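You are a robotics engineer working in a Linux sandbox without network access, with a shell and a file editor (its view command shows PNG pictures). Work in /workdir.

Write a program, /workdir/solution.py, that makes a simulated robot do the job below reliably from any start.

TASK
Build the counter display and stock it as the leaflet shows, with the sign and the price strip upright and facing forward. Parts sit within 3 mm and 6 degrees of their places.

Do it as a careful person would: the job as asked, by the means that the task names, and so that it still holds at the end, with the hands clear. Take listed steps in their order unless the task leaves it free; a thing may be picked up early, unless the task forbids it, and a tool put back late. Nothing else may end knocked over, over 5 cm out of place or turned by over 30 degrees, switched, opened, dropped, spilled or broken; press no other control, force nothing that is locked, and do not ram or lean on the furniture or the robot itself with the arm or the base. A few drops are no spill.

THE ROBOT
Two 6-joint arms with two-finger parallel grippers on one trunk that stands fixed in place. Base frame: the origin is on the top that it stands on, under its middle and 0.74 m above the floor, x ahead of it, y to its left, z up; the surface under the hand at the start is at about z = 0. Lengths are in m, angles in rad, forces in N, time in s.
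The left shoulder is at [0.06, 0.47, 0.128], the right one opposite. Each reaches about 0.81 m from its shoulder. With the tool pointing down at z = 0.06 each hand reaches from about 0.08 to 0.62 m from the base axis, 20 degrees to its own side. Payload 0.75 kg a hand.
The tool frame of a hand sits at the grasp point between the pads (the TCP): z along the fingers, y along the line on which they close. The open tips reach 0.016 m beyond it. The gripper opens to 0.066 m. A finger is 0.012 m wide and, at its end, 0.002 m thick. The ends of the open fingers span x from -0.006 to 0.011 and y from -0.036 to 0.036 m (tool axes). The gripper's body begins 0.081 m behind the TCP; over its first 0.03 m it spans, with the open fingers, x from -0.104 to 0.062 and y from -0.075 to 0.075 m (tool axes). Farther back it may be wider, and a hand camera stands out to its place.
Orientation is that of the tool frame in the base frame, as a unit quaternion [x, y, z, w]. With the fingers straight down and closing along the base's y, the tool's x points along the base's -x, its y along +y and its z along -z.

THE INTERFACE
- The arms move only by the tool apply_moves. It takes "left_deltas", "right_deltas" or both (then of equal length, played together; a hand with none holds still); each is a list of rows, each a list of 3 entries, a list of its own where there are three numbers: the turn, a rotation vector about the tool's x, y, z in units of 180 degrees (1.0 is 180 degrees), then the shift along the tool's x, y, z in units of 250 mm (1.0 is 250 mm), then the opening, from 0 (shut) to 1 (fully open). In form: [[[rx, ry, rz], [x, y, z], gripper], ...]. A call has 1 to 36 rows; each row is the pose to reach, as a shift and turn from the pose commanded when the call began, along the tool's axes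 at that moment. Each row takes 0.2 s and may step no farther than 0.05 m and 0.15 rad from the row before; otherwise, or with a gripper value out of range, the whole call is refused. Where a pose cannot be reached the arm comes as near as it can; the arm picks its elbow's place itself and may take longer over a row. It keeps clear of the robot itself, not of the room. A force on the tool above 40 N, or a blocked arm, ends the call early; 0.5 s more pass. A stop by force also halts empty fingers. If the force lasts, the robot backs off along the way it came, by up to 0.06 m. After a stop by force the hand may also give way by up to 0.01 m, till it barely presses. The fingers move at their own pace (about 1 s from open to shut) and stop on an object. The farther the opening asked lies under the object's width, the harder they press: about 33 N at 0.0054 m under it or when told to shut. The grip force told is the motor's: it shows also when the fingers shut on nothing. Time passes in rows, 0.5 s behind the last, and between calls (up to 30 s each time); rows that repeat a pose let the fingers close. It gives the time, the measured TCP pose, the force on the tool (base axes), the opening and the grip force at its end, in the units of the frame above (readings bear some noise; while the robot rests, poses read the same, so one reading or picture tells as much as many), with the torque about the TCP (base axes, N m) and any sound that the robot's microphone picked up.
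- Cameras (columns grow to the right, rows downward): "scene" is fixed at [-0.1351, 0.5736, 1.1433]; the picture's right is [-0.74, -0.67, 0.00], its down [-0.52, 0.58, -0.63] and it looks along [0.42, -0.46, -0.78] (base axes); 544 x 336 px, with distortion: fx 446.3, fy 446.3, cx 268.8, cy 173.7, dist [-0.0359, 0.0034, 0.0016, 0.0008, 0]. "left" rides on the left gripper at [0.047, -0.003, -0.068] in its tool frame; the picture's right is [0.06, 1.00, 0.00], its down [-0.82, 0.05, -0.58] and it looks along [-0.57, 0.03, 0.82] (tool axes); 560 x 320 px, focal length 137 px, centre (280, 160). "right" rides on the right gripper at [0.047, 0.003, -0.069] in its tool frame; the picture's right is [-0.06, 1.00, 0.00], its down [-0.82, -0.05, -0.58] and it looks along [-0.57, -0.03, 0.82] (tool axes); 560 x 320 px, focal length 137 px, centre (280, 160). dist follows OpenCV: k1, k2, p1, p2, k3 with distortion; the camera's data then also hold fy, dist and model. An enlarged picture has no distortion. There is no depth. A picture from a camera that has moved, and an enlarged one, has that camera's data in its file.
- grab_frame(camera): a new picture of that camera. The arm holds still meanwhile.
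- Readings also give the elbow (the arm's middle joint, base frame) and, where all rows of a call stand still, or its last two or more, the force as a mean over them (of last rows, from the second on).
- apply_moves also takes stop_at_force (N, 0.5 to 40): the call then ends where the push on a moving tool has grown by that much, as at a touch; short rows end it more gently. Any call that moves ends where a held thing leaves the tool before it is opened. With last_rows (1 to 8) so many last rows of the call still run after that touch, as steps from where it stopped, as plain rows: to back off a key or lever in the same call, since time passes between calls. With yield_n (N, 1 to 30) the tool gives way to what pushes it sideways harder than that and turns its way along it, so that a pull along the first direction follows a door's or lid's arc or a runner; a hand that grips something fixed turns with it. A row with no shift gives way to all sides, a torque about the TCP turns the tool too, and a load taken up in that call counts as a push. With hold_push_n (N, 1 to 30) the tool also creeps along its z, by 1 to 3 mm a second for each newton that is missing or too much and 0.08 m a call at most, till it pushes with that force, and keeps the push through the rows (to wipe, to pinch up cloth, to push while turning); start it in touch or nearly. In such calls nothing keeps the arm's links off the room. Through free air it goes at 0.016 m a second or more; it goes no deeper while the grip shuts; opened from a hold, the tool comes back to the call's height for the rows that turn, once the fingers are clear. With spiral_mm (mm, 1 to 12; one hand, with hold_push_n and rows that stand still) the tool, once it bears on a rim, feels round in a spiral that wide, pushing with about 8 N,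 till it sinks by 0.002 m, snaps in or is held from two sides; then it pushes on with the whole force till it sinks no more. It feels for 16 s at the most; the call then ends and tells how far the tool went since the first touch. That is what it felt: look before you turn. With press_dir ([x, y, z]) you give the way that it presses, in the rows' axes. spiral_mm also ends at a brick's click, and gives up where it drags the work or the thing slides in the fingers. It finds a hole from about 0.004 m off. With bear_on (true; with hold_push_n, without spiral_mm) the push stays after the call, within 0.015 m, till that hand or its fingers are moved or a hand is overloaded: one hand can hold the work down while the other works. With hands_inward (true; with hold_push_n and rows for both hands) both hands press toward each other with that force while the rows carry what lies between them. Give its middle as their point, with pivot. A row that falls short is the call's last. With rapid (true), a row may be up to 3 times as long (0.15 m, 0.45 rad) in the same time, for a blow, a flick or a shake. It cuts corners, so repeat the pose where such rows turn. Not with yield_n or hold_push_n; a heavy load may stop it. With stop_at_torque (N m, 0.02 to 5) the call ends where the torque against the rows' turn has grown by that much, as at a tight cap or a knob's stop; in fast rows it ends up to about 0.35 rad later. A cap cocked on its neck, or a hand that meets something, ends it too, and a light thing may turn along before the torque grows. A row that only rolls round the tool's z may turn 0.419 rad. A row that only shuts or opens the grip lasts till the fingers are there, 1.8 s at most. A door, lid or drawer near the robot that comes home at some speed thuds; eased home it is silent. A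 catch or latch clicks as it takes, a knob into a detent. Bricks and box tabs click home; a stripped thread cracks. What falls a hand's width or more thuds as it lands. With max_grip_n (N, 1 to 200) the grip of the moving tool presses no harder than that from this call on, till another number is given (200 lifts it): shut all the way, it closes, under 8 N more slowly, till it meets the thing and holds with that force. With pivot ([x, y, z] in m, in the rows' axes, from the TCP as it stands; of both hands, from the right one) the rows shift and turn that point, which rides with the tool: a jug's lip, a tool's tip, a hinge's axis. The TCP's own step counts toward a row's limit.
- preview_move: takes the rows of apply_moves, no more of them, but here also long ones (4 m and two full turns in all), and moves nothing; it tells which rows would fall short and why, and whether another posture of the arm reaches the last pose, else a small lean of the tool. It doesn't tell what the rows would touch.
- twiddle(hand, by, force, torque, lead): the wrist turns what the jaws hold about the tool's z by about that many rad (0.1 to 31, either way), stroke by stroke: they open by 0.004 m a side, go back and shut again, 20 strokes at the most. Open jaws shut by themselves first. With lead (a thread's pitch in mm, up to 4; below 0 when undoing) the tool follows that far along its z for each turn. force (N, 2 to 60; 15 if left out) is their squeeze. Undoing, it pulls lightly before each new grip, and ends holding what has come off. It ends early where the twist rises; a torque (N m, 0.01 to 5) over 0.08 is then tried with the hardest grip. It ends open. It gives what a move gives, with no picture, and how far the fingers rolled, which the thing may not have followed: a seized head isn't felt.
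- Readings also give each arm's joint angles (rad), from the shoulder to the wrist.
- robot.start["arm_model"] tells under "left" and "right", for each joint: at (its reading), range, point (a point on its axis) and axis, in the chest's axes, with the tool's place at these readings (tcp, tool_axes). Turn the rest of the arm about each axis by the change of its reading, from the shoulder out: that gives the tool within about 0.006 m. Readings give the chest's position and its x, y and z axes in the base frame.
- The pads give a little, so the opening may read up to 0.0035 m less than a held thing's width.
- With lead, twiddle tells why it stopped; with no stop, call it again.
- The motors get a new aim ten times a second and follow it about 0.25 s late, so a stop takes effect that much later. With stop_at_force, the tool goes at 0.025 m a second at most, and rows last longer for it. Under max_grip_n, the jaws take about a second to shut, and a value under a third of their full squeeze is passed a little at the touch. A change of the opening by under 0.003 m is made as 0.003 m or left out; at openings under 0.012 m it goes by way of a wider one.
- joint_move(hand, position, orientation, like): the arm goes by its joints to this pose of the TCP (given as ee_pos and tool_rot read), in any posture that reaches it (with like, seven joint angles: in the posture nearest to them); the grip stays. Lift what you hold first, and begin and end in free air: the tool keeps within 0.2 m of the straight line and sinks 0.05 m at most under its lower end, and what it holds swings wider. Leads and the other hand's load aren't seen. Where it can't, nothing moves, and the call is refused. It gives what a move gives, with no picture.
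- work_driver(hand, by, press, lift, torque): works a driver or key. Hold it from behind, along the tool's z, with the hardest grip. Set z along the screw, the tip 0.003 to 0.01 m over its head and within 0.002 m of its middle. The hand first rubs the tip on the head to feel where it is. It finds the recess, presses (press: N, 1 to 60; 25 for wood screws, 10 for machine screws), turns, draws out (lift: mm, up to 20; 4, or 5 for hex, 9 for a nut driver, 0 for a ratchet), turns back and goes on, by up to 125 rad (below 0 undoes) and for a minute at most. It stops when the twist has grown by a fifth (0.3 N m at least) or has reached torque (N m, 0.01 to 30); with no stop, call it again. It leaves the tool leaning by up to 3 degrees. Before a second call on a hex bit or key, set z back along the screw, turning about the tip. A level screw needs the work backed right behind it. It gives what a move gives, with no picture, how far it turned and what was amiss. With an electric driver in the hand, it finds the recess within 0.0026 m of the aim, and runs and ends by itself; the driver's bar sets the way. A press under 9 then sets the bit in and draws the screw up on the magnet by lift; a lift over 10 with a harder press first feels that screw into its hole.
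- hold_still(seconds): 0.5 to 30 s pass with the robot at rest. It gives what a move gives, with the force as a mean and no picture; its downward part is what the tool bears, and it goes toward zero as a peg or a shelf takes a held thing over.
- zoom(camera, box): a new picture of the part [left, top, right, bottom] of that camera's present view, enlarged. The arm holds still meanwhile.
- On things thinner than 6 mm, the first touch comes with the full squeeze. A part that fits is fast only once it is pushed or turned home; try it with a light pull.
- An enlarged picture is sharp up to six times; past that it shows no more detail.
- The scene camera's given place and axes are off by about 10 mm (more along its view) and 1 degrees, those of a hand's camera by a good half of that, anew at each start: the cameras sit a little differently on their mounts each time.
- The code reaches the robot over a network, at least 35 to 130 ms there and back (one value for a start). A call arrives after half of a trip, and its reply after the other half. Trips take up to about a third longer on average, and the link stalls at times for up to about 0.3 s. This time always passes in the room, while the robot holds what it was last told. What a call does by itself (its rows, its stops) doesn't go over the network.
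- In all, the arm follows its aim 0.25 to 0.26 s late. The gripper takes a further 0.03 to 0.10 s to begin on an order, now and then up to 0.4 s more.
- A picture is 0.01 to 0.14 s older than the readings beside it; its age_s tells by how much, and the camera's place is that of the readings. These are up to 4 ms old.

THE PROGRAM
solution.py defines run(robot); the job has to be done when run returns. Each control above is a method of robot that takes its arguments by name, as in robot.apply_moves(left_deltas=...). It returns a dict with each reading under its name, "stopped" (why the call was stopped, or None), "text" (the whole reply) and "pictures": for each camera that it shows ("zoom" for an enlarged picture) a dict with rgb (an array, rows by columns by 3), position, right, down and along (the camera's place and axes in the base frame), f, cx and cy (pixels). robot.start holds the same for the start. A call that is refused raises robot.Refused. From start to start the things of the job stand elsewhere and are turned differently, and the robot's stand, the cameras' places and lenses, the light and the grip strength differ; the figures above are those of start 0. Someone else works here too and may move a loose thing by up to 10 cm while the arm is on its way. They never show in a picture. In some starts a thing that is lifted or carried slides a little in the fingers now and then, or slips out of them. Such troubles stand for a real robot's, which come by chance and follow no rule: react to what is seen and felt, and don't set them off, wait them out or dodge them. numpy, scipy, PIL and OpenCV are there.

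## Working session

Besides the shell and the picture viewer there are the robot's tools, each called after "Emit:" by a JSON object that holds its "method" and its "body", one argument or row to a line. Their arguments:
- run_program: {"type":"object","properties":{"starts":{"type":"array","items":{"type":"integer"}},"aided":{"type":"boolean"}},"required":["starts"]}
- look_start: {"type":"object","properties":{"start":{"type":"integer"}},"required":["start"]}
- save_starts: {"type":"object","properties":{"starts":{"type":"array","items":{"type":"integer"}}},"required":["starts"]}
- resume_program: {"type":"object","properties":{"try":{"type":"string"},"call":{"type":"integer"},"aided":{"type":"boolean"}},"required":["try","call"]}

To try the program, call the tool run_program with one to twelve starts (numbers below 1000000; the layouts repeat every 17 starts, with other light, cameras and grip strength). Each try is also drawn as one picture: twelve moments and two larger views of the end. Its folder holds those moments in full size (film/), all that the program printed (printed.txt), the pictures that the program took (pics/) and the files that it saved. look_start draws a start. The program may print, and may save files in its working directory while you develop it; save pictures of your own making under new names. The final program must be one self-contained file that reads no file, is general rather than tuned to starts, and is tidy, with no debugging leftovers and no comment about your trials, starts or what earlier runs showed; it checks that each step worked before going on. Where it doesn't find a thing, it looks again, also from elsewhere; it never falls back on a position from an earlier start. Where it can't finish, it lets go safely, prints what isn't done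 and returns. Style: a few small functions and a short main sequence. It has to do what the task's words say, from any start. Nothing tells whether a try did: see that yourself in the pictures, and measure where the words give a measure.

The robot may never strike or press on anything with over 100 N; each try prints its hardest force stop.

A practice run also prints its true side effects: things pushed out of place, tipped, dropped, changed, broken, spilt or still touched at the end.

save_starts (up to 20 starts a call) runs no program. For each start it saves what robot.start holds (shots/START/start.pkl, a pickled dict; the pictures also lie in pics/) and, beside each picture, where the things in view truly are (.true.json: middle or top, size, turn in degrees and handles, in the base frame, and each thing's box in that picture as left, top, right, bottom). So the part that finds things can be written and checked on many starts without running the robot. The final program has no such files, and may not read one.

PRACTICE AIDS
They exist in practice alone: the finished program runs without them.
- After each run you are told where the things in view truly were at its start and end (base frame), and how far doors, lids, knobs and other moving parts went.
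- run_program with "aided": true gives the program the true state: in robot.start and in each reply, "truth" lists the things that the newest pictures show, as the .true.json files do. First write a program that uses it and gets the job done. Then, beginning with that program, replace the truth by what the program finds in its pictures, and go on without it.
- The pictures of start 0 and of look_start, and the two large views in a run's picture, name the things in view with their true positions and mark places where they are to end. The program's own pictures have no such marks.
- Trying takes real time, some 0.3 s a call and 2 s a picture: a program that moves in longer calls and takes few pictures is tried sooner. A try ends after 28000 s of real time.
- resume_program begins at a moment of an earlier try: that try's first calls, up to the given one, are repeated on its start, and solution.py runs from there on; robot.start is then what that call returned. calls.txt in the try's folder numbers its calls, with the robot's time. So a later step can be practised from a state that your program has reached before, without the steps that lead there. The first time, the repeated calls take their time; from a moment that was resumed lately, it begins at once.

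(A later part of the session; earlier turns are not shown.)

```bash
cd /workdir; cat src/7_job.py
```

```text
# ---------------------------------------------------------------- handling the parts

CLEAR, HOVER, GAPE = 0.05, 8 * MM, 16 * MM
SLIDE = spread(np.array([6, 0.3, 6]), np.array([0.5, 10, 0.5]))


def station(arm, T, rise, opening, obstacles, slack=0):
    """What it costs to bring the tool straight down to a pose; infinite where that can't be done."""
    postures = []
    for height in np.linspace(rise, 0, 4):
        postures.append(arm.joints(raised(T, height)))
        if not allowed(postures[-1], slack) or np.abs(postures[-1] - postures[0]).max() > 1:
            return np.inf
    gap = min(obstacles.gap(arm.balls(q, opening)) for q in postures)
    return np.inf if gap < -1.5 * MM - 0.1 * slack else max(map(strain, postures)) + 2 * max(0, 1 - gap / 0.008) ** 2


def best_turn(arm, thing, T, grasp, opening, obstacles, slack=0):
    """The cost of the grasp with the thing at that pose, and which of the thing's alike turns is best for it."""
    rise = max(CLEAR, thing.depth + 0.025)
    costs = [station(arm, T @ turn @ grasp, rise, opening, obstacles, slack) for turn in thing.alike]
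    return min(costs), thing.alike[np.argmin(costs)]


def heights(thing, seat):
    """How far each point of the thing's foot is above where it belongs."""
    foot = thing.shape.points[thing.shape.points[:, 2] < 0.1 * MM]
    return (apply(thing.T, foot) - apply(seat, foot))[:, 2]


def aside(thing, seat):
    """How far the thing stands beside that place, however it may lean."""
    spine = np.outer(np.linspace(0, 2, 5), thing.shape.centre)
    return norm((apply(thing.T, spine) - apply(seat, spine))[:, :2], axis=1).min()


def sits(thing, seat):
    return aside(thing, seat) < (2 if thing.slides else 2.7) * MM and np.abs(heights(thing, seat)).max() < 4.5 * MM


class Builder(Surveyor):
    """Takes the parts to their seats."""

    def seat_of(self, thing):
        """Where the thing's seat now is, going by what bears it."""
        shifts = [np.zeros(3)] * (not thing.supports)
        for support in thing.supports:
            points, rim = support.shape.points, thing.seat[:3, 3] + [0, 0, thing.depth]
            touch = np.clip(apply(inv(support.seat), rim), points.min(0), points.max(0))
            shifts.append(apply(support.T, touch) - apply(self.plinth.T @ support.seat, touch))
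        return pose(np.mean(shifts, 0) * [1, 0.5 if thing.slides else 1, 0]) @ self.plinth.T @ thing.seat

    def plan(self, thing, start, end):
        """The cheapest way to move the thing between two poses with one grasp: its cost, the arm, the grasp, and
        the turn of the thing to which the grasp applies."""
        best, itself = (np.inf,), Obstacles([Body(raised(np.eye(4), 1), thing.shape)])
        around = {arm: self.obstacles(arm, alone=True, without=thing) for arm in self.arms}
        for grasp, arm in itertools.product(thing.grasps, self.arms):
            cost = grasp.cost + 0.5 * thing.troubles * RANDOM.random()
            if cost < best[0] and itself.gap(hand_balls(raised(grasp.T, 1), 0)[-len(GRIPPER):]) > -3 * MM:
                cost += best_turn(arm, thing, raised(end, thing.drop), grasp.T, grasp.width + 4 * MM, around[arm])[0]
                if cost < best[0]:
                    take, turn = best_turn(arm, thing, start, grasp.lean @ grasp.T, grasp.width + GAPE, around[arm])
                    best = min(best, (cost + take, arm, grasp, turn), key=lambda plan: plan[0])
        return best

    @contextlib.contextmanager
    def foreseen(self, thing):
        """For planning: lets the parts that come before this one stand in their seats."""
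        earlier = {t: (t.local, t.parent) for t in self.things[:self.things.index(thing)] if not t.done}
        for t in earlier:
            t.put(self.plinth.T @ t.seat)
        yield
        for t in earlier:
            t.local, t.parent = earlier[t]

    def clear_spots(self, thing):
        """Random poses in which the thing would stand free on the table, or lie there if it has toppled."""
        obstacles = self.obstacles(self.arms[0], alone=True, without=thing)
        rests = itertools.cycle([np.eye(4)] + thing.rests[-1][:1] * thing.toppled)
        for x, y, yaw in RANDOM.uniform((-0.25, -0.45, 0), (0.2, 0.15, 2 * np.pi), (6000, 3)):
            T = self.plinth.T @ pose((x, y, 0), rz(yaw)) @ next(rests)
            if obstacles.distances(apply(T, thing.shape.points[::15])).min() > (0.05 if thing.round else 0.02):
                yield T

    def stopovers(self, thing):
        """Places where the thing can be left for a while: clear spots, or for a side the other one's free slot."""
        sides = [side for side in self.things if side.shape is thing.shape is SIDE]
        slots = [self.seat_of(side) for side in sides if side is not thing]
        free = [T for T in slots if all(aside(side, T) > 0.02 for side in sides if side.found)]
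        return self.clear_spots(thing) if thing.stands else free

    def next_leg(self, thing):
        """The plan for the thing's next move, and where that ends if not at its seat."""
        def onward(T):
            with self.foreseen(thing):
                return self.plan(thing, T, self.seat_of(thing))

        direct = onward(thing.T)
        legs = [(direct[0], direct, None)]
        for count, T in enumerate(itertools.islice(self.stopovers(thing), 30 if thing.round else 200)):
            if thing.stands and min(leg[0] for leg in legs) < (1.4 + 0.1 * count if thing.round else 3 + 0.04 * count):
                break
            first = self.plan(thing, thing.T, T)
            if first[0] < np.inf:
                legs.append((1 + first[0] + onward(T)[0], first, T))
        cost, plan, stop = min(legs, key=lambda leg: leg[0])
        if cost == np.inf:
            raise Trouble(f'neither arm can take the {thing.name} to its place')
        print('==', thing.name, plan[1].name, round(cost, 2), 'direct', round(direct[0], 2), 'tilt', round(np.degrees(np.arcsin(-plan[2].T[2, 0]))), (apply(plan[2].T, PINCH) / MM).round(), None if stop is None else stop[:3, 3].round(3))  #dev
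        return plan[1:], stop

    def sight(self, thing, arm, reaches):
        """Takes a close look at a thing that stands, and fits it from several places if the first fit is poor."""
        start, view, results = thing.T, self.look(arm, thing.points(5)), []
        for x, y in ((0, 0), (12, 0), (-12, 0), (0, 12), (0, -12)):
            thing.put(pose(start[:3, :3] @ (x, y, 0) * [MM, MM, 0]) @ start, thing.parent)
            share, _ = fit([view], {thing: on_table(thing)}, [thing], self.bodies(), reaches)
            results.append((share[thing] - 0.1 * bool(results), thing.T))
            print('pick look', round(share[thing], 2), dev_gap(start, thing.T))  #dev
            if share[thing] > 0.5:
                break
        share, T = max(results, key=lambda result: result[0])
        thing.put(T if share > 0.25 else start, thing.parent)
        dev_show(self, [view], [thing], 'pick')  #dev
        if share <= 0.25:
            raise Trouble(f'the {thing.name} is not where it was')

    def grip(self, thing, arm, grasp, turn):
        """Comes down on the thing in steps, looking after each, and pinches it."""
        def tool(height=0):
            return raised(thing.T @ grasp.lean @ grasp.T, height)

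        thing.put(thing.T @ turn, thing.parent)
        self.park(self.other(arm))
        self.travel(arm, tool(CLEAR))
        arm.jaws(grasp.width + GAPE)
        self.sight(thing, arm, (10, 6, 3, 1.5, 1))
        for height in (0.022, 0):
            arm.go(tool(height), 0.012)
            self.sight(thing, arm, (4, 2.5, 1.5, 1))
        if not arm.settle(tool()):
            raise Trouble(f'the {arm.name} hand does not get down to the {thing.name}')
        arm.jaws(0)
        print('grip', arm.width, dev_gap(tool(), arm.T))  #dev
        if abs(arm.width + 1.2 * MM - grasp.width) > 2 * MM:
            raise Trouble(f'the fingers did not close on the {thing.name}')
        off = untwist(inv(tool()) @ arm.T) * [1, 0, 1, 0, 1, 0]
        thing.home, thing.grasp = thing.T, grasp
        thing.put(arm.T @ inv(grasp.T @ twist(off)), arm)

    def pick(self, thing, arm, grasp, turn):
        self.grip(thing, arm, grasp, turn)
        try:
            arm.go(raised(arm.T, thing.depth + 0.025), 0.01)
        except Slip:
            thing.lose()
            raise
        self.fit_held(thing, [self.look(arm, thing.points(5))])

    def spot_for(self, thing, grasp):
        """A handy clear spot of the table for the held thing, with the tool at that pose in the thing's axes."""
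        arm, obstacles = thing.parent, self.obstacles(thing.parent, alone=True)
        spots = list(itertools.islice(self.clear_spots(thing), 800))
        tools = [T @ grasp for T in spots]
        costs = [station(arm, T, CLEAR, OPEN, obstacles) + 0.2 * norm(arm.joints(T) - arm.q) for T in tools]
        if min(costs, default=np.inf) == np.inf:
            raise Trouble(f'there is no room to stand the {thing.name} on the table')
        return spots[np.argmin(costs)]

    def straighten(self, thing):
        """Turns a held plate back between the fingers: rocks it on to its foot on the table, under a light grip."""
        arm = thing.parent
        meant = pose(apply(inv(thing.local), PINCH), thing.grasp.T[:3, :3]) @ pose(-PINCH)
        tool = self.spot_for(thing, meant) @ meant
        now, then = (apply(tool @ T, thing.shape.points) for T in (thing.local, inv(meant)))
        touch = pose((then - now)[now[:, 2].argmin()]) @ tool
        print('stand', thing.name, tool[:3, 3], dev_gap(inv(meant), thing.local))  #dev
        self.travel(arm, raised(touch, 0.025))
        arm.go(raised(touch, -2 * MM), 0.004, free=False)
        arm.jaws(0, force=5)
        arm.go(raised(tool, -4 * MM), 0.003, free=False)
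        print('stood', dev_gap(tool @ inv(meant), arm.T @ inv(meant)), DEV['force'], arm.width)  #dev
        arm.jaws(0)
        thing.put(arm.T @ inv(meant), arm)
        arm.rise(CLEAR)

    def set_down(self, thing, T=None):
        """Stands the held thing on the table, at that pose or at any clear spot, and lets go."""
        arm = thing.parent
        T = self.spot_for(thing, inv(thing.local)) if T is None else T
        self.park(self.other(arm))
        self.travel(arm, raised(T, 0.035) @ inv(thing.local))
        with contextlib.suppress(Trouble):
            self.fit_held(thing, [self.look(arm, thing.points(5))])
        arm.go(raised(T, 0.012) @ inv(thing.local), 0.008)
        arm.go(raised(T, -4 * MM) @ inv(thing.local), 0.004, free=False)
        print('set down', dev_gap(T, thing.T))  #dev
        arm.jaws(thing.grasp.width + GAPE)
        thing.put(pose((thing.T - T)[:3, 3] * [1, 1, 0]) @ T)
        arm.rise(CLEAR)

    def watch(self, holder, thing):
        """Brings the free arm's camera to where it sees the held thing's foot broadside, and from another side than
        the holder's camera."""
        arm, foot, choices = self.other(holder), thing.T[:3, 3], []
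        low = RANDOM.permutation(thing.points()[thing.shape.points[:, 2] < 0.03])[:40]
        length = np.linalg.svd(low - low.mean(0))[2][0] * (not thing.round)
        own = foot - (holder.T @ holder.eye)[:3, 3]
        for T, view in self.viewpoints(arm, [foot], (0.18, 0.33), (25, 80), 1500):
            way = foot - view.camera.T[:3, 3]
            angles = norm(np.cross(way, own)) / norm(way) / norm(own) * (1 - 0.9 * (way @ length / norm(way)) ** 2)
            shown = [view.shows(points, self.bodies()).mean() for points in (low, self.plinth.points(20))]
            choices.append((shown[0] * shown[1] ** 0.5 * angles / norm(way) ** 0.3, T))
        self.visit(arm, choices)

    def fit_held(self, thing, views, around={}):
        """Finds how the thing sits in the fingers, along with the bodies and cameras around it; tries other turns
        and slides between the fingers if the first fit is poor."""
        arm = thing.parent
        pinch = Body(arm.T @ pose(PINCH))
        thing.put(thing.T, pinch)
        start, sought, results = (pinch.local, thing.local), [body for body in around if body.shape], []
        before = {b: b.local for b in sought}  #dev
        up, along = arm.T[2, :3], np.cross(arm.T[2, :3], (0, 1, 0))
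        turns = [ry(a * DEG) for a in (0, 7, -7, 15, -15, 25, -25)] + [rx(6 * DEG), rx(-6 * DEG)]
        slides = [-10 * MM * up] + [slide * MM * along for slide in (12, -12, 24, -24)]
        for nudge in [pose(turn=turn) for turn in turns] + [pose(slide) for slide in slides]:
            pinch.local, thing.local = start[0] @ nudge, start[1]
            share, _ = fit(views, around | {pinch: SLIDE, thing: LOOSE}, [thing, *sought], self.bodies(),
                           (9, 6, 4, 2.5, 1.5, 1))
            results.append((share[thing] - 0.06 * bool(results), thing.T, [share[body] for body in sought]))
            print('  held', len(results) - 1, dev_gap(start[0] @ start[1], thing.T), *[f"{getattr(b, 'name', 'plinth')} {share[b]:.2f} {dev_gap(before[b], b.local) if b is self.plinth else ''}" for b in share])  #dev
            around, sought = {}, []
            if share[thing] > 0.6:
                break
        share, T, _ = max(results, key=lambda result: result[0])
        thing.put(T if share > 0.2 else start[0] @ start[1], arm)
        dev_show(self, views, [thing, *before])  #dev
        if share <= 0.2 or np.median(results[0][2] or 1) < 0.3:
            raise Trouble(f'the {thing.name} or the display is not where it should be')

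    def inspect(self, thing, arms):
        """Pictures of the thing and the display, and the cameras and bodies whose poses they are to settle."""
        views, foot = [], thing.points()[thing.shape.points[:, 2] < 0.04]
        for arm in arms:
            views.append(self.look(arm, np.vstack([self.plinth.points(5), thing.points(5)])))
            if thing.shape.radius < 0.1:
                views.append(self.look(arm, np.vstack([foot, foot - [0, 0, HOVER + 5 * MM]]), views[-1].camera))
        built = {t: LOOSE for t in self.things if t.done and not t.round}
        return views, {view.camera: CAMERA for view in views} | {self.plinth: on_table(self.plinth) / 4} | built

    def peck(self, arm, thing, seat, rim, wide):
        """Tries the opening lightly, a little to one side or the other, till the thing sinks in."""
        for _ in range(3):
            T = pose(np.r_[RANDOM.normal(0, wide, 2), 0]) @ seat
            arm.go(raised(T, rim + 3 * MM) @ inv(thing.local), 0.005)
            above = dev_gap(raised(seat, rim), thing.T)  #dev
            arm.go(raised(T, rim - 4 * MM) @ inv(thing.local), 0.003, free=False)
            print('peck', above, dev_gap(raised(seat, rim), thing.T))  #dev
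            if heights(thing, seat).mean() < rim - 2 * MM:
                return True
        return False

    def insert(self, arm, thing, seat, exact):
        """Works the thing down into its place, with both cameras telling how far it has got."""
        def lower(height, shift=(0, 0, 0), free=False):
            arm.go(pose(shift) @ raised(seat(), thing.drop + height) @ inv(thing.local), 0.004, free)

        last = np.inf
        for attempt in range(10):
            self.fit_held(thing, *self.inspect(thing, self.arms))
            height, low = heights(thing, seat()).max(), heights(thing, seat()).min()
            print('heights', (low / MM).round(1), (height / MM).round(1), dev_gap(seat(), thing.T))  #dev
            if height < thing.drop + min(2 + 0.25 * attempt, 3.5) * MM:
                if aside(thing, seat()) < (1.3 + 0.15 * attempt if exact else 6) * MM:
                    return
                arm.go(raised(arm.T, 5 * MM))
                lower(4 * MM, free=True)
                lower(-1 * MM)
            elif low < thing.depth - 4 * MM < height - 1 * MM and not thing.supports:
                uphill = np.r_[thing.T[2, :2], 0] * (np.ptp(thing.shape.points, axis=0) > 0.01)
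                shift = seat()[:3, :3] @ uphill / norm(uphill) * -3 * MM
                print('slide', shift)  #dev
                arm.go(pose(shift + (seat() - thing.T)[:3, 3] * [1, 1, 0]) @ arm.T, free=False)
                lower(-2 * MM, shift)
            elif height < min(thing.depth - 2 * MM, last - 1.5 * MM) or self.peck(
                    arm, thing, seat(), min(height, thing.depth), min(attempt, 5) * 0.12 * MM):
                lower(-1 * MM)
            last = height if height > thing.drop + 2 * MM else np.inf
        raise Trouble(f'the {thing.name} does not go in')

    def turn_for(self, thing, T):
        """The best of the alike turns in which the held thing can be let down to that pose, if there is one."""
        cost, turn = best_turn(thing.parent, thing, raised(T, thing.drop), inv(thing.local), thing.grasp.width,
                               self.obstacles(thing.parent, alone=True), slack=0.015)
        return turn if cost < np.inf else None

    def carry(self, thing, T):
        """Brings the held thing over that pose, minding how it turns between the fingers; gives its alike turn."""
        arm, front = thing.parent, pose(self.plinth.T[:3, 0] * -thing.ahead)
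        self.park(self.other(arm))
        for _ in range(4):
            held, turn = thing.local, self.turn_for(thing, T)
            if turn is not None:
                self.travel(arm, front @ front @ raised(T @ turn, thing.depth + 0.025) @ inv(held))
            elif thing.stands:
                break
            else:
                self.straighten(thing)
            self.fit_held(thing, [self.look(arm, thing.points(5))])
            if turn is not None and norm(untwist(inv(held) @ thing.local)[3:]) < 5 * DEG:
                arm.go(front @ raised(T @ turn, thing.depth + HOVER) @ inv(thing.local), 0.008)
                return turn
        raise Trouble(f'the {thing.name} can not be put in as it is held')

    def place(self, thing, stop, turn):
        """Lets the held thing down, so turned, into its seat or another slot; lets go, and sees where it rests."""
        def spot():
            return self.seat_of(thing) if stop is None else stop

        arm = thing.parent
        self.watch(arm, thing)
        self.insert(arm, thing, lambda: spot() @ turn, thing.slides and stop is None)
        arm.jaws(thing.grasp.width + 5 * MM)
        thing.put(pose((thing.T - spot())[:3, 3] * [0.5, 0.5, 0]) @ spot(), self.plinth if stop is None else None)
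        arm.rise(CLEAR)
        arm.jaws(OPEN)
        views, around = self.inspect(thing, self.arms)
        share, _ = fit(views, around | {thing: 2 * LOOSE}, [thing, *[body for body in around if body.shape]],
                       self.bodies(), (8, 5, 3, 1.5, 1))
        print('left', round(share[thing], 2), dev_gap(spot(), thing.T))  #dev
        dev_sign(self)  #dev
        dev_show(self, views, list(share))  #dev
        if share[thing] < 0.3:
            raise Trouble(f'the {thing.name} did not stay where it was put')

    def near_seat(self, thing):
        return thing.found and thing.parent not in self.arms and aside(thing, self.seat_of(thing)) < 0.015

    def review(self):
        """Looks at the display from two sides, and notes which parts sit in their places."""
        placed = list(filter(self.near_seat, self.things))
        points, views = np.vstack([body.points(12) for body in (self.plinth, *placed)]), []
        for arm in self.arms:
            if not self.held_by(arm):
                self.park(self.other(arm))
                places = self.viewpoints(arm, [points.mean(0)], (0.22, 0.32), (30, 70), 400)
                self.visit(arm, [(view.shows(points, self.bodies()).mean(), T) for T, view in places])
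                views.append(self.look(arm, points))
        for thing in placed:
            thing.put(thing.T, self.plinth)
        free = {view.camera: CAMERA for view in views} | dict.fromkeys(placed, LOOSE)
        free[self.plinth] = on_table(self.plinth) / 4
        share, _ = fit(views, free, [self.plinth, *placed], self.bodies(), (6, 4, 2.5, 1.5))
        print('review', *[f'{t.name} {share[t]:.2f} {dev_gap(self.seat_of(t), t.T)}' for t in placed], sep='\n      ')  #dev
        dev_show(self, views, list(share), 'review')  #dev
        dev_sign(self)  #dev
        for thing in placed[::-1]:
            bears = any(other.done and thing in other.supports for other in self.things)
            thing.found = bears or share[thing] > 0.2
            thing.done = bears or thing.found and sits(thing, self.seat_of(thing))
            thing.troubles += not thing.done

    def deliver(self, thing, stop):
        """Takes the held thing to that stopover, or to its seat if there is none."""
        if stop is not None and thing.stands:
            turn = self.turn_for(thing, stop)
            self.set_down(thing, None if turn is None else stop @ turn)
        else:
            self.place(thing, stop, self.carry(thing, self.seat_of(thing) if stop is None else stop))

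    def install(self, thing):
        """Brings the thing to its seat, by way of another place where one grasp will not do. If it is still in the
        hand after trouble, it is tried again or put back, in turns."""
        if not thing.found:
            raise Trouble(f'the {thing.name} has not been found')
        for _ in range(4):
            if thing.parent in self.arms:
                self.deliver(thing, thing.stop if thing.troubles % 2 else thing.home)
            else:
                plan, thing.stop = self.next_leg(thing)
                if thing.slides and self.near_seat(thing):
                    self.grip(thing, *plan)
                    self.place(thing, None, np.eye(4))
                else:
                    self.pick(thing, *plan)
                    self.deliver(thing, thing.stop)
            thing.done = sits(thing, self.seat_of(thing))
            if thing.done:
                return
        raise Trouble(f'the {thing.name} does not come to sit right')

    def make_room(self, thing):
        """Sets a jar or spray aside now if it would be hard to get at once the display stands."""
        try:
            plan, stop = self.next_leg(thing)
        except Trouble:
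            return
        if stop is not None:
            self.pick(thing, *plan)
            self.deliver(thing, stop)

    def back_off(self):
        """After trouble: notes what has left the fingers, and raises the hands clear."""
        reply = self.robot.hold_still(seconds=1)
        for arm in self.arms:
            arm.read(reply)
            for thing in self.held_by(arm):
                if arm.width < (thing.grasp.width - 1.2 * MM) / 2:
                    thing.lose()
            if not self.held_by(arm):
                arm.jaws(arm.width + 8 * MM)
            if arm.T[2, 3] < 0.23:
                arm.rise(0.06)
            if not self.held_by(arm):
                arm.jaws(OPEN)

    def held(self):
        return [thing for thing in self.things if thing.parent in self.arms]

    def to_do(self):
        """The parts that are still to be tried; only the one in a hand, if there is one."""
        return [thing for thing in self.held() or self.things
                if not thing.done and thing.troubles < 6 and all(support.done for support in thing.supports)]

    def build(self):
        """Installs what is left to do, in the leaflet's order, and reviews the display."""
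        for thing in self.held():
            if thing.stands:
                self.set_down(thing)
        if any(self.near_seat(thing) and not thing.done for thing in self.things):
            self.review()
        for thing in self.things[::-1]:
            if thing.round and thing.found and thing.troubles < 3 and not (thing.done or self.sign.done or self.held()):
                with thing.blamed():
                    self.make_room(thing)
        while self.to_do():
            thing = self.to_do()[0]
            with thing.blamed():
                self.install(thing)
            if not self.to_do():
                self.review()

    def finish(self):
        """Puts back what a hand still holds, and takes the hands away."""
        self.unseen = False
        for thing in self.held():
            attempt(self.deliver, thing, thing.home)
        for thing in self.held():
            attempt(self.set_down, thing)
        for arm in self.arms:
            attempt(self.park, arm)


def attempt(step, *arguments):
    """Runs a step; tells whether it worked, and prints why if not."""
    try:
        step(*arguments)
        return True
    except Exception as trouble:
        print('Trouble:', trouble)
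        if not isinstance(trouble, Trouble): print('CRASH', traceback.format_exc()[-900:])  #dev
        return False


def run(robot):
    job = Builder(robot)
    if any(attempt(job.get_ready) for _ in range(3)):
        for _ in range(20):
            if attempt(job.survey) and attempt(job.build):
                break
            attempt(job.back_off)
            dev_trouble(job)  #dev
        job.finish()
    for thing in job.things:
        if not thing.done:
            print(f'Not done: the {thing.name} is not in its place.')
```

```bash
cd /workdir; cat src/1_geometry.py src/2_shapes.py src/3_vision.py
```

```text
"""Builds and stocks the counter display with two arms.

The arms first calibrate themselves on the plinth and survey the table. Each part is then picked up, carried and
worked into its seat, with both hand cameras telling where it is. After any trouble the table is surveyed anew.
"""
import contextlib
import functools
import itertools
from collections import namedtuple

import cv2
import numpy as np
from numpy.linalg import inv, norm
from scipy.optimize import least_squares
from scipy.spatial import ConvexHull
from scipy.spatial.distance import cdist
from scipy.spatial.transform import Rotation

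MM, DEG = 1e-3, np.pi / 180
RANDOM = np.random.default_rng(0)


class Trouble(Exception):
    """A step did not work."""


class Slip(Trouble):
    """A held thing has slipped from the fingers."""


# ---------------------------------------------------------------- poses (4 x 4 matrices)

def pose(place=(0, 0, 0), turn=np.eye(3)):
    T = np.eye(4)
    T[:3, :3], T[:3, 3] = turn, place
    return T


def apply(T, points):
    return np.asarray(points, float) @ T[:3, :3].T + T[:3, 3]


def twist(x):
    return pose(x[:3], cv2.Rodrigues(np.array(x[3:], float))[0])


def untwist(T):
    return np.r_[T[:3, 3], Rotation.from_matrix(T[:3, :3]).as_rotvec()]


def rx(a):
    return np.array([[1, 0, 0], [0, np.cos(a), -np.sin(a)], [0, np.sin(a), np.cos(a)]])


def ry(a):
    return np.array([[np.cos(a), 0, np.sin(a)], [0, 1, 0], [-np.sin(a), 0, np.cos(a)]])


def rz(a):
    return np.array([[np.cos(a), -np.sin(a), 0], [np.sin(a), np.cos(a), 0], [0, 0, 1]])


def lean(azimuth, tilt, roll=0):
    """Tool axes whose fingers point `tilt` degrees off straight down, toward `azimuth`."""
    return rz(azimuth * DEG) @ ry(np.pi - tilt * DEG) @ rz(roll * DEG)


def raised(T, height):
    return pose((0, 0, height)) @ T


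def spread(shift, turn):
    """Standard deviations of a pose, from mm and degrees."""
    return np.r_[np.ones(3) * shift * MM, np.ones(3) * turn * DEG]


# ---------------------------------------------------------------- shapes of the things (mm)

def box(x0, x1, y0, y1, z0, z1, colour=None, hollow=False):
    ring = [(x0, y0), (x1, y0), (x1, y1), (x0, y1)]
    return [(*p, z0) for p in ring], [(*p, z1) for p in ring], colour, hollow


def drum(r0, r1, z0, z1, colour=None, hollow=False, y=0):
    angles = np.arange(28) * np.pi / 14
    low, high = ([(r * np.cos(a), y + r * np.sin(a), z) for a in angles] for r, z in ((r0, z0), (r1, z1)))
    return low, high, colour, hollow


def edge_points(corners, hollow, pitch):
    """Evenly spaced points, with their tangents, along a part's edges; of a hollow part only its rim."""
    low, high = ((ring, np.roll(ring, 1, 0)) for ring in corners)
    for a, b in itertools.chain(*(zip(*ends) for ends in ([high] if hollow else [corners, low, high]))):
        count = max(1, round(norm(b - a) / pitch))
        yield from ((a + (b - a) * (k + 0.5) / count, (b - a) / norm(b - a)) for k in range(count))


class Shape:
    """Convex parts of one colour each, and points with tangents along their edges. Probes are weighted points just
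    inside and (below 0) just outside of the edges. The origin is the middle of the foot."""

    def __init__(self, *parts, pitch=4):
        self.parts, self.probes, edges, pairs = [], [], [], []
        for low, high, colour, hollow in parts:
            corners = np.array([low, high]) * MM
            planes = np.unique(ConvexHull(np.vstack(corners)).equations.round(6), axis=0)
            broad = np.ptp(np.vstack(corners), axis=0) > 6.5 * MM
            self.parts.append((planes, colour, hollow))
            for point, tangent in edge_points(corners, hollow, pitch * MM):
                edges.append((point, tangent))
                if colour not in (None, 'bottle') and broad[2] and not hollow:
                    outward = planes[np.abs(planes @ [*point, 1]) < 1e-5, :3].sum(0) * broad
                    pairs.append((point - 2 * MM * outward, point + 6 * MM * outward, tangent, colour))
        self.points, self.tangents = np.array(edges).swapaxes(0, 1)
        self.centre = (self.points.min(0) + self.points.max(0)) / 2
        self.radius = norm(self.points - self.centre, axis=1).max() + 3 * MM
        self.add_probes([pair for pair in pairs if self.is_outside(pair[1])])

    def is_outside(self, point):
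        return all((planes @ [*point, 1]).max() > 0 for planes, _, _ in self.parts)

    def add_probes(self, pairs):
        """Keeps some of the pairs of points astride the edges; those on edges of a rare direction weigh more."""
        pairs = pairs[::len(pairs) // 90 + 1]
        for inside, outside, tangent, colour in pairs:
            weight = sum((tangent @ pair[2]) ** 2 for pair in pairs) ** -0.5
            self.probes += [(inside, colour, weight), (outside, colour, -weight)]


WELLS = (75, 25, -25, -75)


def board_shape(colour, well):
    return Shape(box(-24, 24, -121, 121, 0, 14, colour),
                 *[box(-11, 11, y - 3.6, y + 3.6, 1, 14.05, colour, True) for y in (-105, 105)],
                 *[drum(well, well, 5, 14.05, colour, True, y) for y in WELLS])


def jar_shape(colour):
    return Shape(drum(17, 18, 0, 3.7, 'white'), drum(18, 18, 3.7, 20.7, colour), drum(18, 18, 20.7, 22.4, 'white'),
                 drum(18, 18, 22.4, 33.7, colour), pitch=2.5)


def leaflet_shape():
    """A board that leans back from its front edge, known by five of its drawings: their colour, middle (across and
    up the board), half length, half height and slant."""
    foot, top = ([(x, -214, z), (193, -214, z), (193, 214, z), (x, 214, z)] for x, z in ((-6, 0), (147, 265)))
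    shape = Shape((foot, top, None, False), pitch=50)
    for colour, across, up, length, height, slant in (
            ('green', 152, 82, 45, 11, 0), ('green', 56, 213, 33, 6, 0.2), ('blue', 58, 104, 32, 8, 0.2),
            ('blue', 158, 227, 31, 12, 0.2), ('brown', -150, 195, 38, 13, 0.2)):
        for u, v in itertools.product((-1.25, -0.8, -0.4, 0, 0.4, 0.8, 1.25), (-1.7, -0.5, 0.5, 1.7)):
            point = ry(30 * DEG) @ [0, -across - u * length, up + v * height - slant * u * length]
            shape.probes += [(point * MM, colour, 1 if max(abs(u), abs(v)) < 1 else -0.7)] * (min(abs(u), abs(v)) < 1)
    return shape


PLINTH = Shape(box(-76, 76, -125, 125, 0, 20, 'brown'), box(-66.55, -61.45, -91, 91, 6, 20.05, 'brown', True),
               *[box(-30.6, 60.6, y - 3.6, y + 3.6, 6, 20.05, 'brown', True) for y in (-105, 105)])
SIDE = Shape(*[box(x0, x1, -3, 3, z0, z1, 'wood') for x0, x1, z0, z1 in (
    (-45, 45, 0, 20), (-65, 57, 14, 36), (-50, -30, 30, 49), (-15, 57, 30, 76), (0, 20, 70, 89),
    (36, 57, 70, 104), (36, 43.5, 100, 144), (48.5, 57, 100, 144))], pitch=3)
SIGN = Shape(box(-2, 2, -115, 115, 0, 85, 'blue'), box(2, 2.02, -115, 115, 0, 85, 'wood', True))
STRIP = Shape(box(-2, 2, -90, 90, 0, 36, 'yellow'), box(2, 2.02, -90, 90, 0, 36, 'wood', True), pitch=3)
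SPRAY = Shape(drum(12.5, 15, 0, 2.7, 'bottle'), drum(15, 15, 2.7, 15.3, 'bottle'), drum(15, 15, 15.3, 24.5, 'blue'),
              drum(15, 15, 24.5, 33.3, 'bottle'), drum(15, 13.4, 33.3, 36.8, 'bottle'),
              drum(13.4, 7, 36.8, 42, 'bottle'), drum(10.1, 10.1, 43.5, 56.8, 'lime'),
              drum(8, 8, 56.8, 77.7, 'lime'), pitch=2.5)
LEAFLET = leaflet_shape()

# room to keep clear of: the rack, the camera's pole, the arms' feet, the next work places, the table before its survey
RACK = Shape(box(-235, 35, -135, 135, -4, 14), pitch=50)
POLE = Shape(drum(65, 65, 0, 70), drum(45, 45, 0, 900), pitch=1000)
ARM_BASE = Shape(drum(108, 108, 0, 25), pitch=1000)
NEIGHBOURS = Shape(box(-80, 500, 550, 900, 0, 150), box(-200, 500, -1000, -630, 0, 150), pitch=2000)
UNSEEN = Shape(box(-700, 700, -900, 900, 0, 85), box(-85, 135, 160, 410, 0, 155), pitch=2000)


class Body:
    """Something with a pose, which may ride on another body or in a hand."""

    def __init__(self, T, shape=None, parent=None):
        self.shape = shape
        self.put(T, parent)

    @property
    def T(self):
        return self.local if self.parent is None else self.parent.T @ self.local

    def put(self, T, parent=None):
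        self.parent, self.local = parent, T if parent is None else inv(parent.T) @ T

    def points(self, step=1):
        return apply(self.T, self.shape.points[::step])


# ---------------------------------------------------------------- seeing

# hue (degrees) and its spread, least and most chroma, in white-balanced log colour
COLOURS = {'brown': (-39, 11, 0.2, 0.62), 'wood': (-60, 11, 0.18, 0.75), 'blue': (133, 18, 0.3, 9),
           'yellow': (-82, 11, 0.42, 9), 'green': (-141, 9, 0.4, 9), 'lime': (-131, 8, 0.45, 9),
           'orange': (-50, 11, 0.58, 9), 'red': (-3, 15, 0.5, 9), 'teal': (177, 15, 0.35, 9),
           'purple': (62, 18, 0.35, 9), 'bottle': (-17, 18, 0.07, 0.45)}
FRAME = np.array([560, 320])


def soft(x):
    return 0.5 + 0.5 * np.tanh(x)


def log_colour(rgb):
    r, g, b = np.moveaxis(np.log(cv2.GaussianBlur(rgb.astype(np.float32), (0, 0), 0.6) + 4), -1, 0)
    return np.stack([r - g, b - g, (r + g + b) / 3], -1)


def table_colour(rgb):
    pixels = log_colour(rgb).reshape(-1, 3)
    grey = pixels[(norm(pixels[:, :2], axis=1) < 0.25) & (pixels[:, 2] > 4.3)]
    return np.median(grey[grey[:, 2] > np.percentile(grey[:, 2], 30)], 0)


def colour_map(image, colour):
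    """How much each pixel of a white-balanced log colour image looks like that colour, from 0 to 1. 'pale' is what
    is whiter than the table round it; 'light' gives the log brightness instead."""
    a, b, light = np.moveaxis(image, -1, 0)
    chroma = np.hypot(a, b)
    grey = soft((0.13 - chroma) / 0.04)
    if colour == 'light':
        return light
    if colour == 'white':
        return grey * np.clip((light + 0.9) / 0.6, 0, 1) * (0.5 + 0.5 * soft(light / 0.12))
    if colour == 'pale':
        grey *= soft((light + 0.5) / 0.1)
        around = cv2.blur(grey * light, (61, 61)) / (cv2.blur(grey, (61, 61)) + 1e-3)
        return grey * soft((light - around - 0.12) / 0.05)
    hue, width, least, most = COLOURS[colour]
    off = (np.arctan2(b, a) / DEG - hue + 180) % 360 - 180
    like = soft((chroma / least - 1) * 4) * soft((1 - chroma / most) * 8) / (1 + (off / width) ** 4)
    return like * (soft((-0.6 - light) / 0.2) if colour == 'bottle' else soft((light + 2.3) / 0.3))


def sample(image, uv):
    u, v = np.moveaxis((uv - 0.5).astype(np.float32), -1, 0)
    return cv2.remap(image, u, v, cv2.INTER_LINEAR, borderMode=cv2.BORDER_REPLICATE)


def cast(bodies, camera, rays):
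    """Where rays first meet the bodies: the depth, the colour, and whether that is a top face."""
    depth, colours, top = np.full(len(rays), np.inf), np.full(len(rays), '', object), np.zeros(len(rays), bool)
    for body in bodies:
        A = inv(body.T) @ camera
        eye, ways = A[:3, 3], rays @ A[:3, :3].T
        wide = norm(np.cross(body.shape.centre - eye, ways), axis=1) / norm(ways, axis=1)
        near = np.flatnonzero(wide < body.shape.radius)
        for planes, colour, hollow in body.shape.parts if len(near) else ():
            rate = ways[near] @ planes[:, :3].T + 1e-12
            t = -(planes[:, :3] @ eye + planes[:, 3]) / rate
            entries = np.where(rate < 0, t, 0)
            entry = entries.max(1)
            hit = (entry > 0) & (entry < np.where(rate < 0, np.inf, t).min(1)) & (entry < depth[near])
            depth[near[hit]], colours[near[hit]] = entry[hit], colour
            top[near[hit]] = (planes[entries[hit].argmax(1), 2] > 0.9) & (not hollow)
    return depth, colours, top


def hidden(eye, points, balls):
    """Which points lie behind one of the balls (x, y, z, radius)."""
    length = norm(points - eye, axis=1, keepdims=True)
    to = balls[:, :3] - eye
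    along = (points - eye) / length @ to.T
    return (((to ** 2).sum(1) - along ** 2 < (balls[:, 3] + 1.5 * MM) ** 2) & (along > 0) & (along < length)).any(1)


class View:
    """A picture, its camera (a body) and the balls that stand for the robot's parts in it."""

    def __init__(self, picture, camera, white, balls):
        self.rgb, self.camera, self.white, self.balls = picture['rgb'], camera, white, balls
        self.f, self.centre = picture['f'], np.array([picture['cx'], picture['cy']])
        self.maps = {}

    def likeness(self, colour):
        if colour not in self.maps:
            self.maps[colour] = colour_map(log_colour(self.rgb) - self.white, colour).astype(np.float32)
        return self.maps[colour]

    def clear(self):
        """For each pixel, whether the robot is out of the way."""
        pixels = np.moveaxis(np.mgrid[2:FRAME[1]:4, 2:FRAME[0]:4][::-1], 0, -1)
        ends = apply(self.camera.T, np.insert((pixels - self.centre) / self.f, 2, 1, -1))
        free = ~hidden(self.camera.T[:3, 3], ends.reshape(-1, 3), self.balls)
        return cv2.resize(free.reshape(ends.shape[:2]) * 1.0, FRAME).astype(np.float32)

    def project(self, points):
        """Pixels, depths and whether they are in the picture."""
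        seen = apply(inv(self.camera.T), points)
        uv = self.centre + self.f * seen[..., :2] / np.maximum(seen[..., 2:], 1e-3)
        return uv, seen[..., 2], (seen[..., 2] > 0.02) & (uv > 3).all(-1) & (uv < FRAME - 3).all(-1)

    def shows(self, points, bodies):
        """Which of the points neither the robot nor the bodies hide."""
        _, depth, shown = self.project(points)
        nearest = cast(bodies, self.camera.T, apply(inv(self.camera.T), points) / depth[:, None])[0]
        return shown & (nearest > depth - 3 * MM) & ~hidden(self.camera.T[:3, 3], points, self.balls)

    def outline(self, body, bodies):
        """The body's edge points that should show, with their normals and what lies to either side."""
        points = apply(body.T, body.shape.points)
        uv, depth, shown = self.project(points)
        along = self.project(points + 1e-4 * body.shape.tangents @ body.T[:3, :3].T)[0] - uv
        shown &= norm(along, axis=1) > 0.25e-4 * self.f / np.maximum(depth, 1e-3)
        index = np.flatnonzero(shown)
        index = index[~hidden(self.camera.T[:3, 3], points[index], self.balls)]
        uv, depth, along = uv[index], depth[index], along[index]
        normal = along[:, ::-1] * [-1, 1] / norm(along, axis=1, keepdims=True)
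        beside = np.vstack([uv + step * normal for step in (-0.05, 0.05, -2, 2)])
        rays = np.c_[(beside - self.centre) / self.f, np.ones(len(beside))]
        far, colour, top = (x.reshape(4, -1) for x in cast(bodies, self.camera.T, rays))
        keep = (np.abs(np.minimum(far[0], far[1]) - depth) < 0.7 * MM) & ((colour[0] != colour[1]) | (top[0] != top[1]))
        keep &= (colour[:2] == colour[2:]).all(0) & (top[:2] == top[2:]).all(0) & (colour[:2] != None).all(0)
        return index[keep], uv[keep], normal[keep], colour[:2, keep], top[0, keep]

    def edges(self, body, bodies, reach):
        """Seeks each expected edge point within reach (m): which were sought, which found, their pixels and normals."""
        index, uv, normal, colour, top = self.outline(body, bodies)
        if not len(index):
            return index, index, uv, normal
        reach = np.clip(reach * self.f / np.median(self.project(apply(body.T, body.shape.points[index]))[1]), 1.5, 60)
        steps = np.arange(-reach - 3, reach + 3.01, 0.5)
        grid = uv[:, None] + steps[:, None] * normal[:, None]
        rgb = self.rgb.astype(np.float32)
        profile = sum(sample(rgb, grid + k * normal[:, None, ::-1] * [1, -1]) for k in (-1, 0, 1)) / 3
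        slope = norm(profile[:, 3:-1] + profile[:, 4:] - profile[:, 1:-3] - profile[:, :-4], axis=-1)[:, 2:-2] / 2
        side = sample(self.likeness('light'), grid) * ((colour[0] == colour[1]) * np.where(top, 3, -3))[:, None]
        for name in set(colour.ravel()) - {''}:
            side += sample(self.likeness(name), grid) * (1.0 * (colour[0] == name) - (colour[1] == name))[:, None]
        change = np.minimum(side[:, :-10] - side[:, 10:], 1)
        before, here, after, steps = slope[:, :-2], slope[:, 1:-1], slope[:, 2:], steps[5:-5]
        score = ((here >= before) & (here > after) & (here > 4) & (change > 0.2)) * change * np.sqrt(here)
        score *= np.exp(-(steps / reach) ** 2)
        rows = np.flatnonzero(score.max(1) > 0)
        best = rows, score[rows].argmax(1)
        offset = steps[best[1]] + 0.25 * (before - after)[best] / (before - 2 * here + after)[best]
        return index, index[rows], uv[rows] + offset[:, None] * normal[rows], normal[rows]


def share_found(shape, expected, found):
    """The share of the expected edge points that was found, among those that fix the worst-fixed axis."""
    overall = (len(found) + 4) / (len(expected) + 8)
    telling = 1 - shape.tangents ** 2
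    return ((telling[found].sum(0) + 10 * overall) / (telling[expected].sum(0) + 10)).min()


def edge_misses(view, body, found, pixels, normal, free):
    """How far the body's edge points lie off the edges found for them (pixels), their depths, and how the misses
    grow as each of the free bodies moves."""
    points = apply(body.T, body.shape.points[found])
    uv, depth, _ = view.project(points)
    pull = np.c_[normal * view.f, -((uv - view.centre) * normal).sum(1)] / depth[:, None] @ view.camera.T[:3, :3].T
    J = np.zeros((len(points), 6 * len(free)))
    for owner, sign in ((view.camera, -1), (body, 1), (body.parent, 1)):
        if owner in free:
            own, first = sign * pull @ owner.T[:3, :3], 6 * list(free).index(owner)
            J[:, first:first + 6] = np.c_[own, np.cross(apply(inv(owner.T), points), own)]
    return ((uv - pixels) * normal).sum(1), depth, J


def fit(views, free, sought, bodies, reaches):
    """Moves the free bodies and cameras (each with its spread) till the edges of the sought bodies lie on those in
    the pictures, seeking them within each reach (mm) in turn. Gives the share of each sought body's edges that was
    found, and the covariance."""
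    prior = np.diag(1 / np.concatenate(list(free.values())) ** 2)
    moved = np.zeros(len(prior))
    for reach in reaches:
        matches = [(view, body, *view.edges(body, bodies, reach * MM)) for view in views for body in sought]
        for _ in range(4):
            H, g, tally = prior.copy(), prior @ moved, {body: ([], []) for body in sought}
            for view, body, expected, found, pixels, normal in matches:
                miss, depth, J = edge_misses(view, body, found, pixels, normal, free)
                scale = np.maximum(0.6, reach * MM * view.f / depth / 3)
                weight = 1 / (scale * (1 + (miss / scale) ** 2)) ** 2
                H, g = H + J.T @ (weight[:, None] * J), g + J.T @ (weight * miss)
                tally[body][0].extend(expected)
                tally[body][1].extend(found[np.abs(miss) < 1.3 * scale])
            step = -np.linalg.solve(H, g)
            moved += step
            for body, x in zip(free, step.reshape(-1, 6)):
                body.local = body.local @ twist(x)
    return {body: share_found(body.shape, *tally[body]) for body in sought}, inv(H)


CELL, BACKWARD = 4 * MM, cv2.INTER_LINEAR | cv2.WARP_INVERSE_MAP
TABLE = np.stack(np.meshgrid(np.arange(-0.06, 0.74, CELL), np.arange(-0.7, 0.62, CELL), 0, indexing='ij'), -1)[:, :, 0]


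def evidence(views, colour, height):
    """How much the views, taken together, show that colour at that height over each cell of the table."""
    total, weight = 0, 0.3
    grid = np.array([[0, CELL, TABLE[0, 0, 0]], [CELL, 0, TABLE[0, 0, 1]], [0, 0, height], [0, 0, 1]])
    rows, columns = np.ogrid[:TABLE.shape[0], :TABLE.shape[1]]
    for view in views:
        lens = np.c_[np.diag([view.f, view.f, 0])[:, :2], [*view.centre - 0.5, 1]]
        H = lens @ (inv(view.camera.T) @ grid)[:3]
        like, clear = (cv2.warpPerspective(image, H, TABLE.shape[1::-1], flags=BACKWARD)
                       for image in (view.likeness(colour.replace('white', 'pale')), view.clear))
        depth = (H[2, 0] * columns + H[2, 1] * rows + H[2, 2]).astype(np.float32)
        trust = clear * (depth > 0.02) * (0.3 / np.maximum(depth, 0.2))
        total, weight = total + trust * like, weight + trust
    return total / weight


def search(shape, rests, views):
    """Poses on the table at which the pictures show the shape's colours, the likeliest first, with their scores."""
    layer = functools.cache(lambda colour, level: evidence(views, colour, level * CELL))
    scores = np.zeros((len(rests), *TABLE.shape[:2]), np.float32)
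    for score, rest in zip(scores, rests):
        for point, colour, weight in shape.probes:
            x, y, z = np.round(apply(rest, point) / CELL).astype(int)
            score += np.float32(weight) * np.roll(layer(colour, max(z, 0)), (-x, -y), (0, 1))
    best, found = scores.max(0) * 2 / sum(abs(weight) for _, _, weight in shape.probes), []
    for _ in range(8):
        cell = np.unravel_index(best.argmax(), best.shape)
        found.append((pose(TABLE[cell]) @ rests[scores[:, cell[0], cell[1]].argmax()], best[cell]))
        best[norm(TABLE - TABLE[cell], axis=-1) < 0.018] = -1
    return found
```

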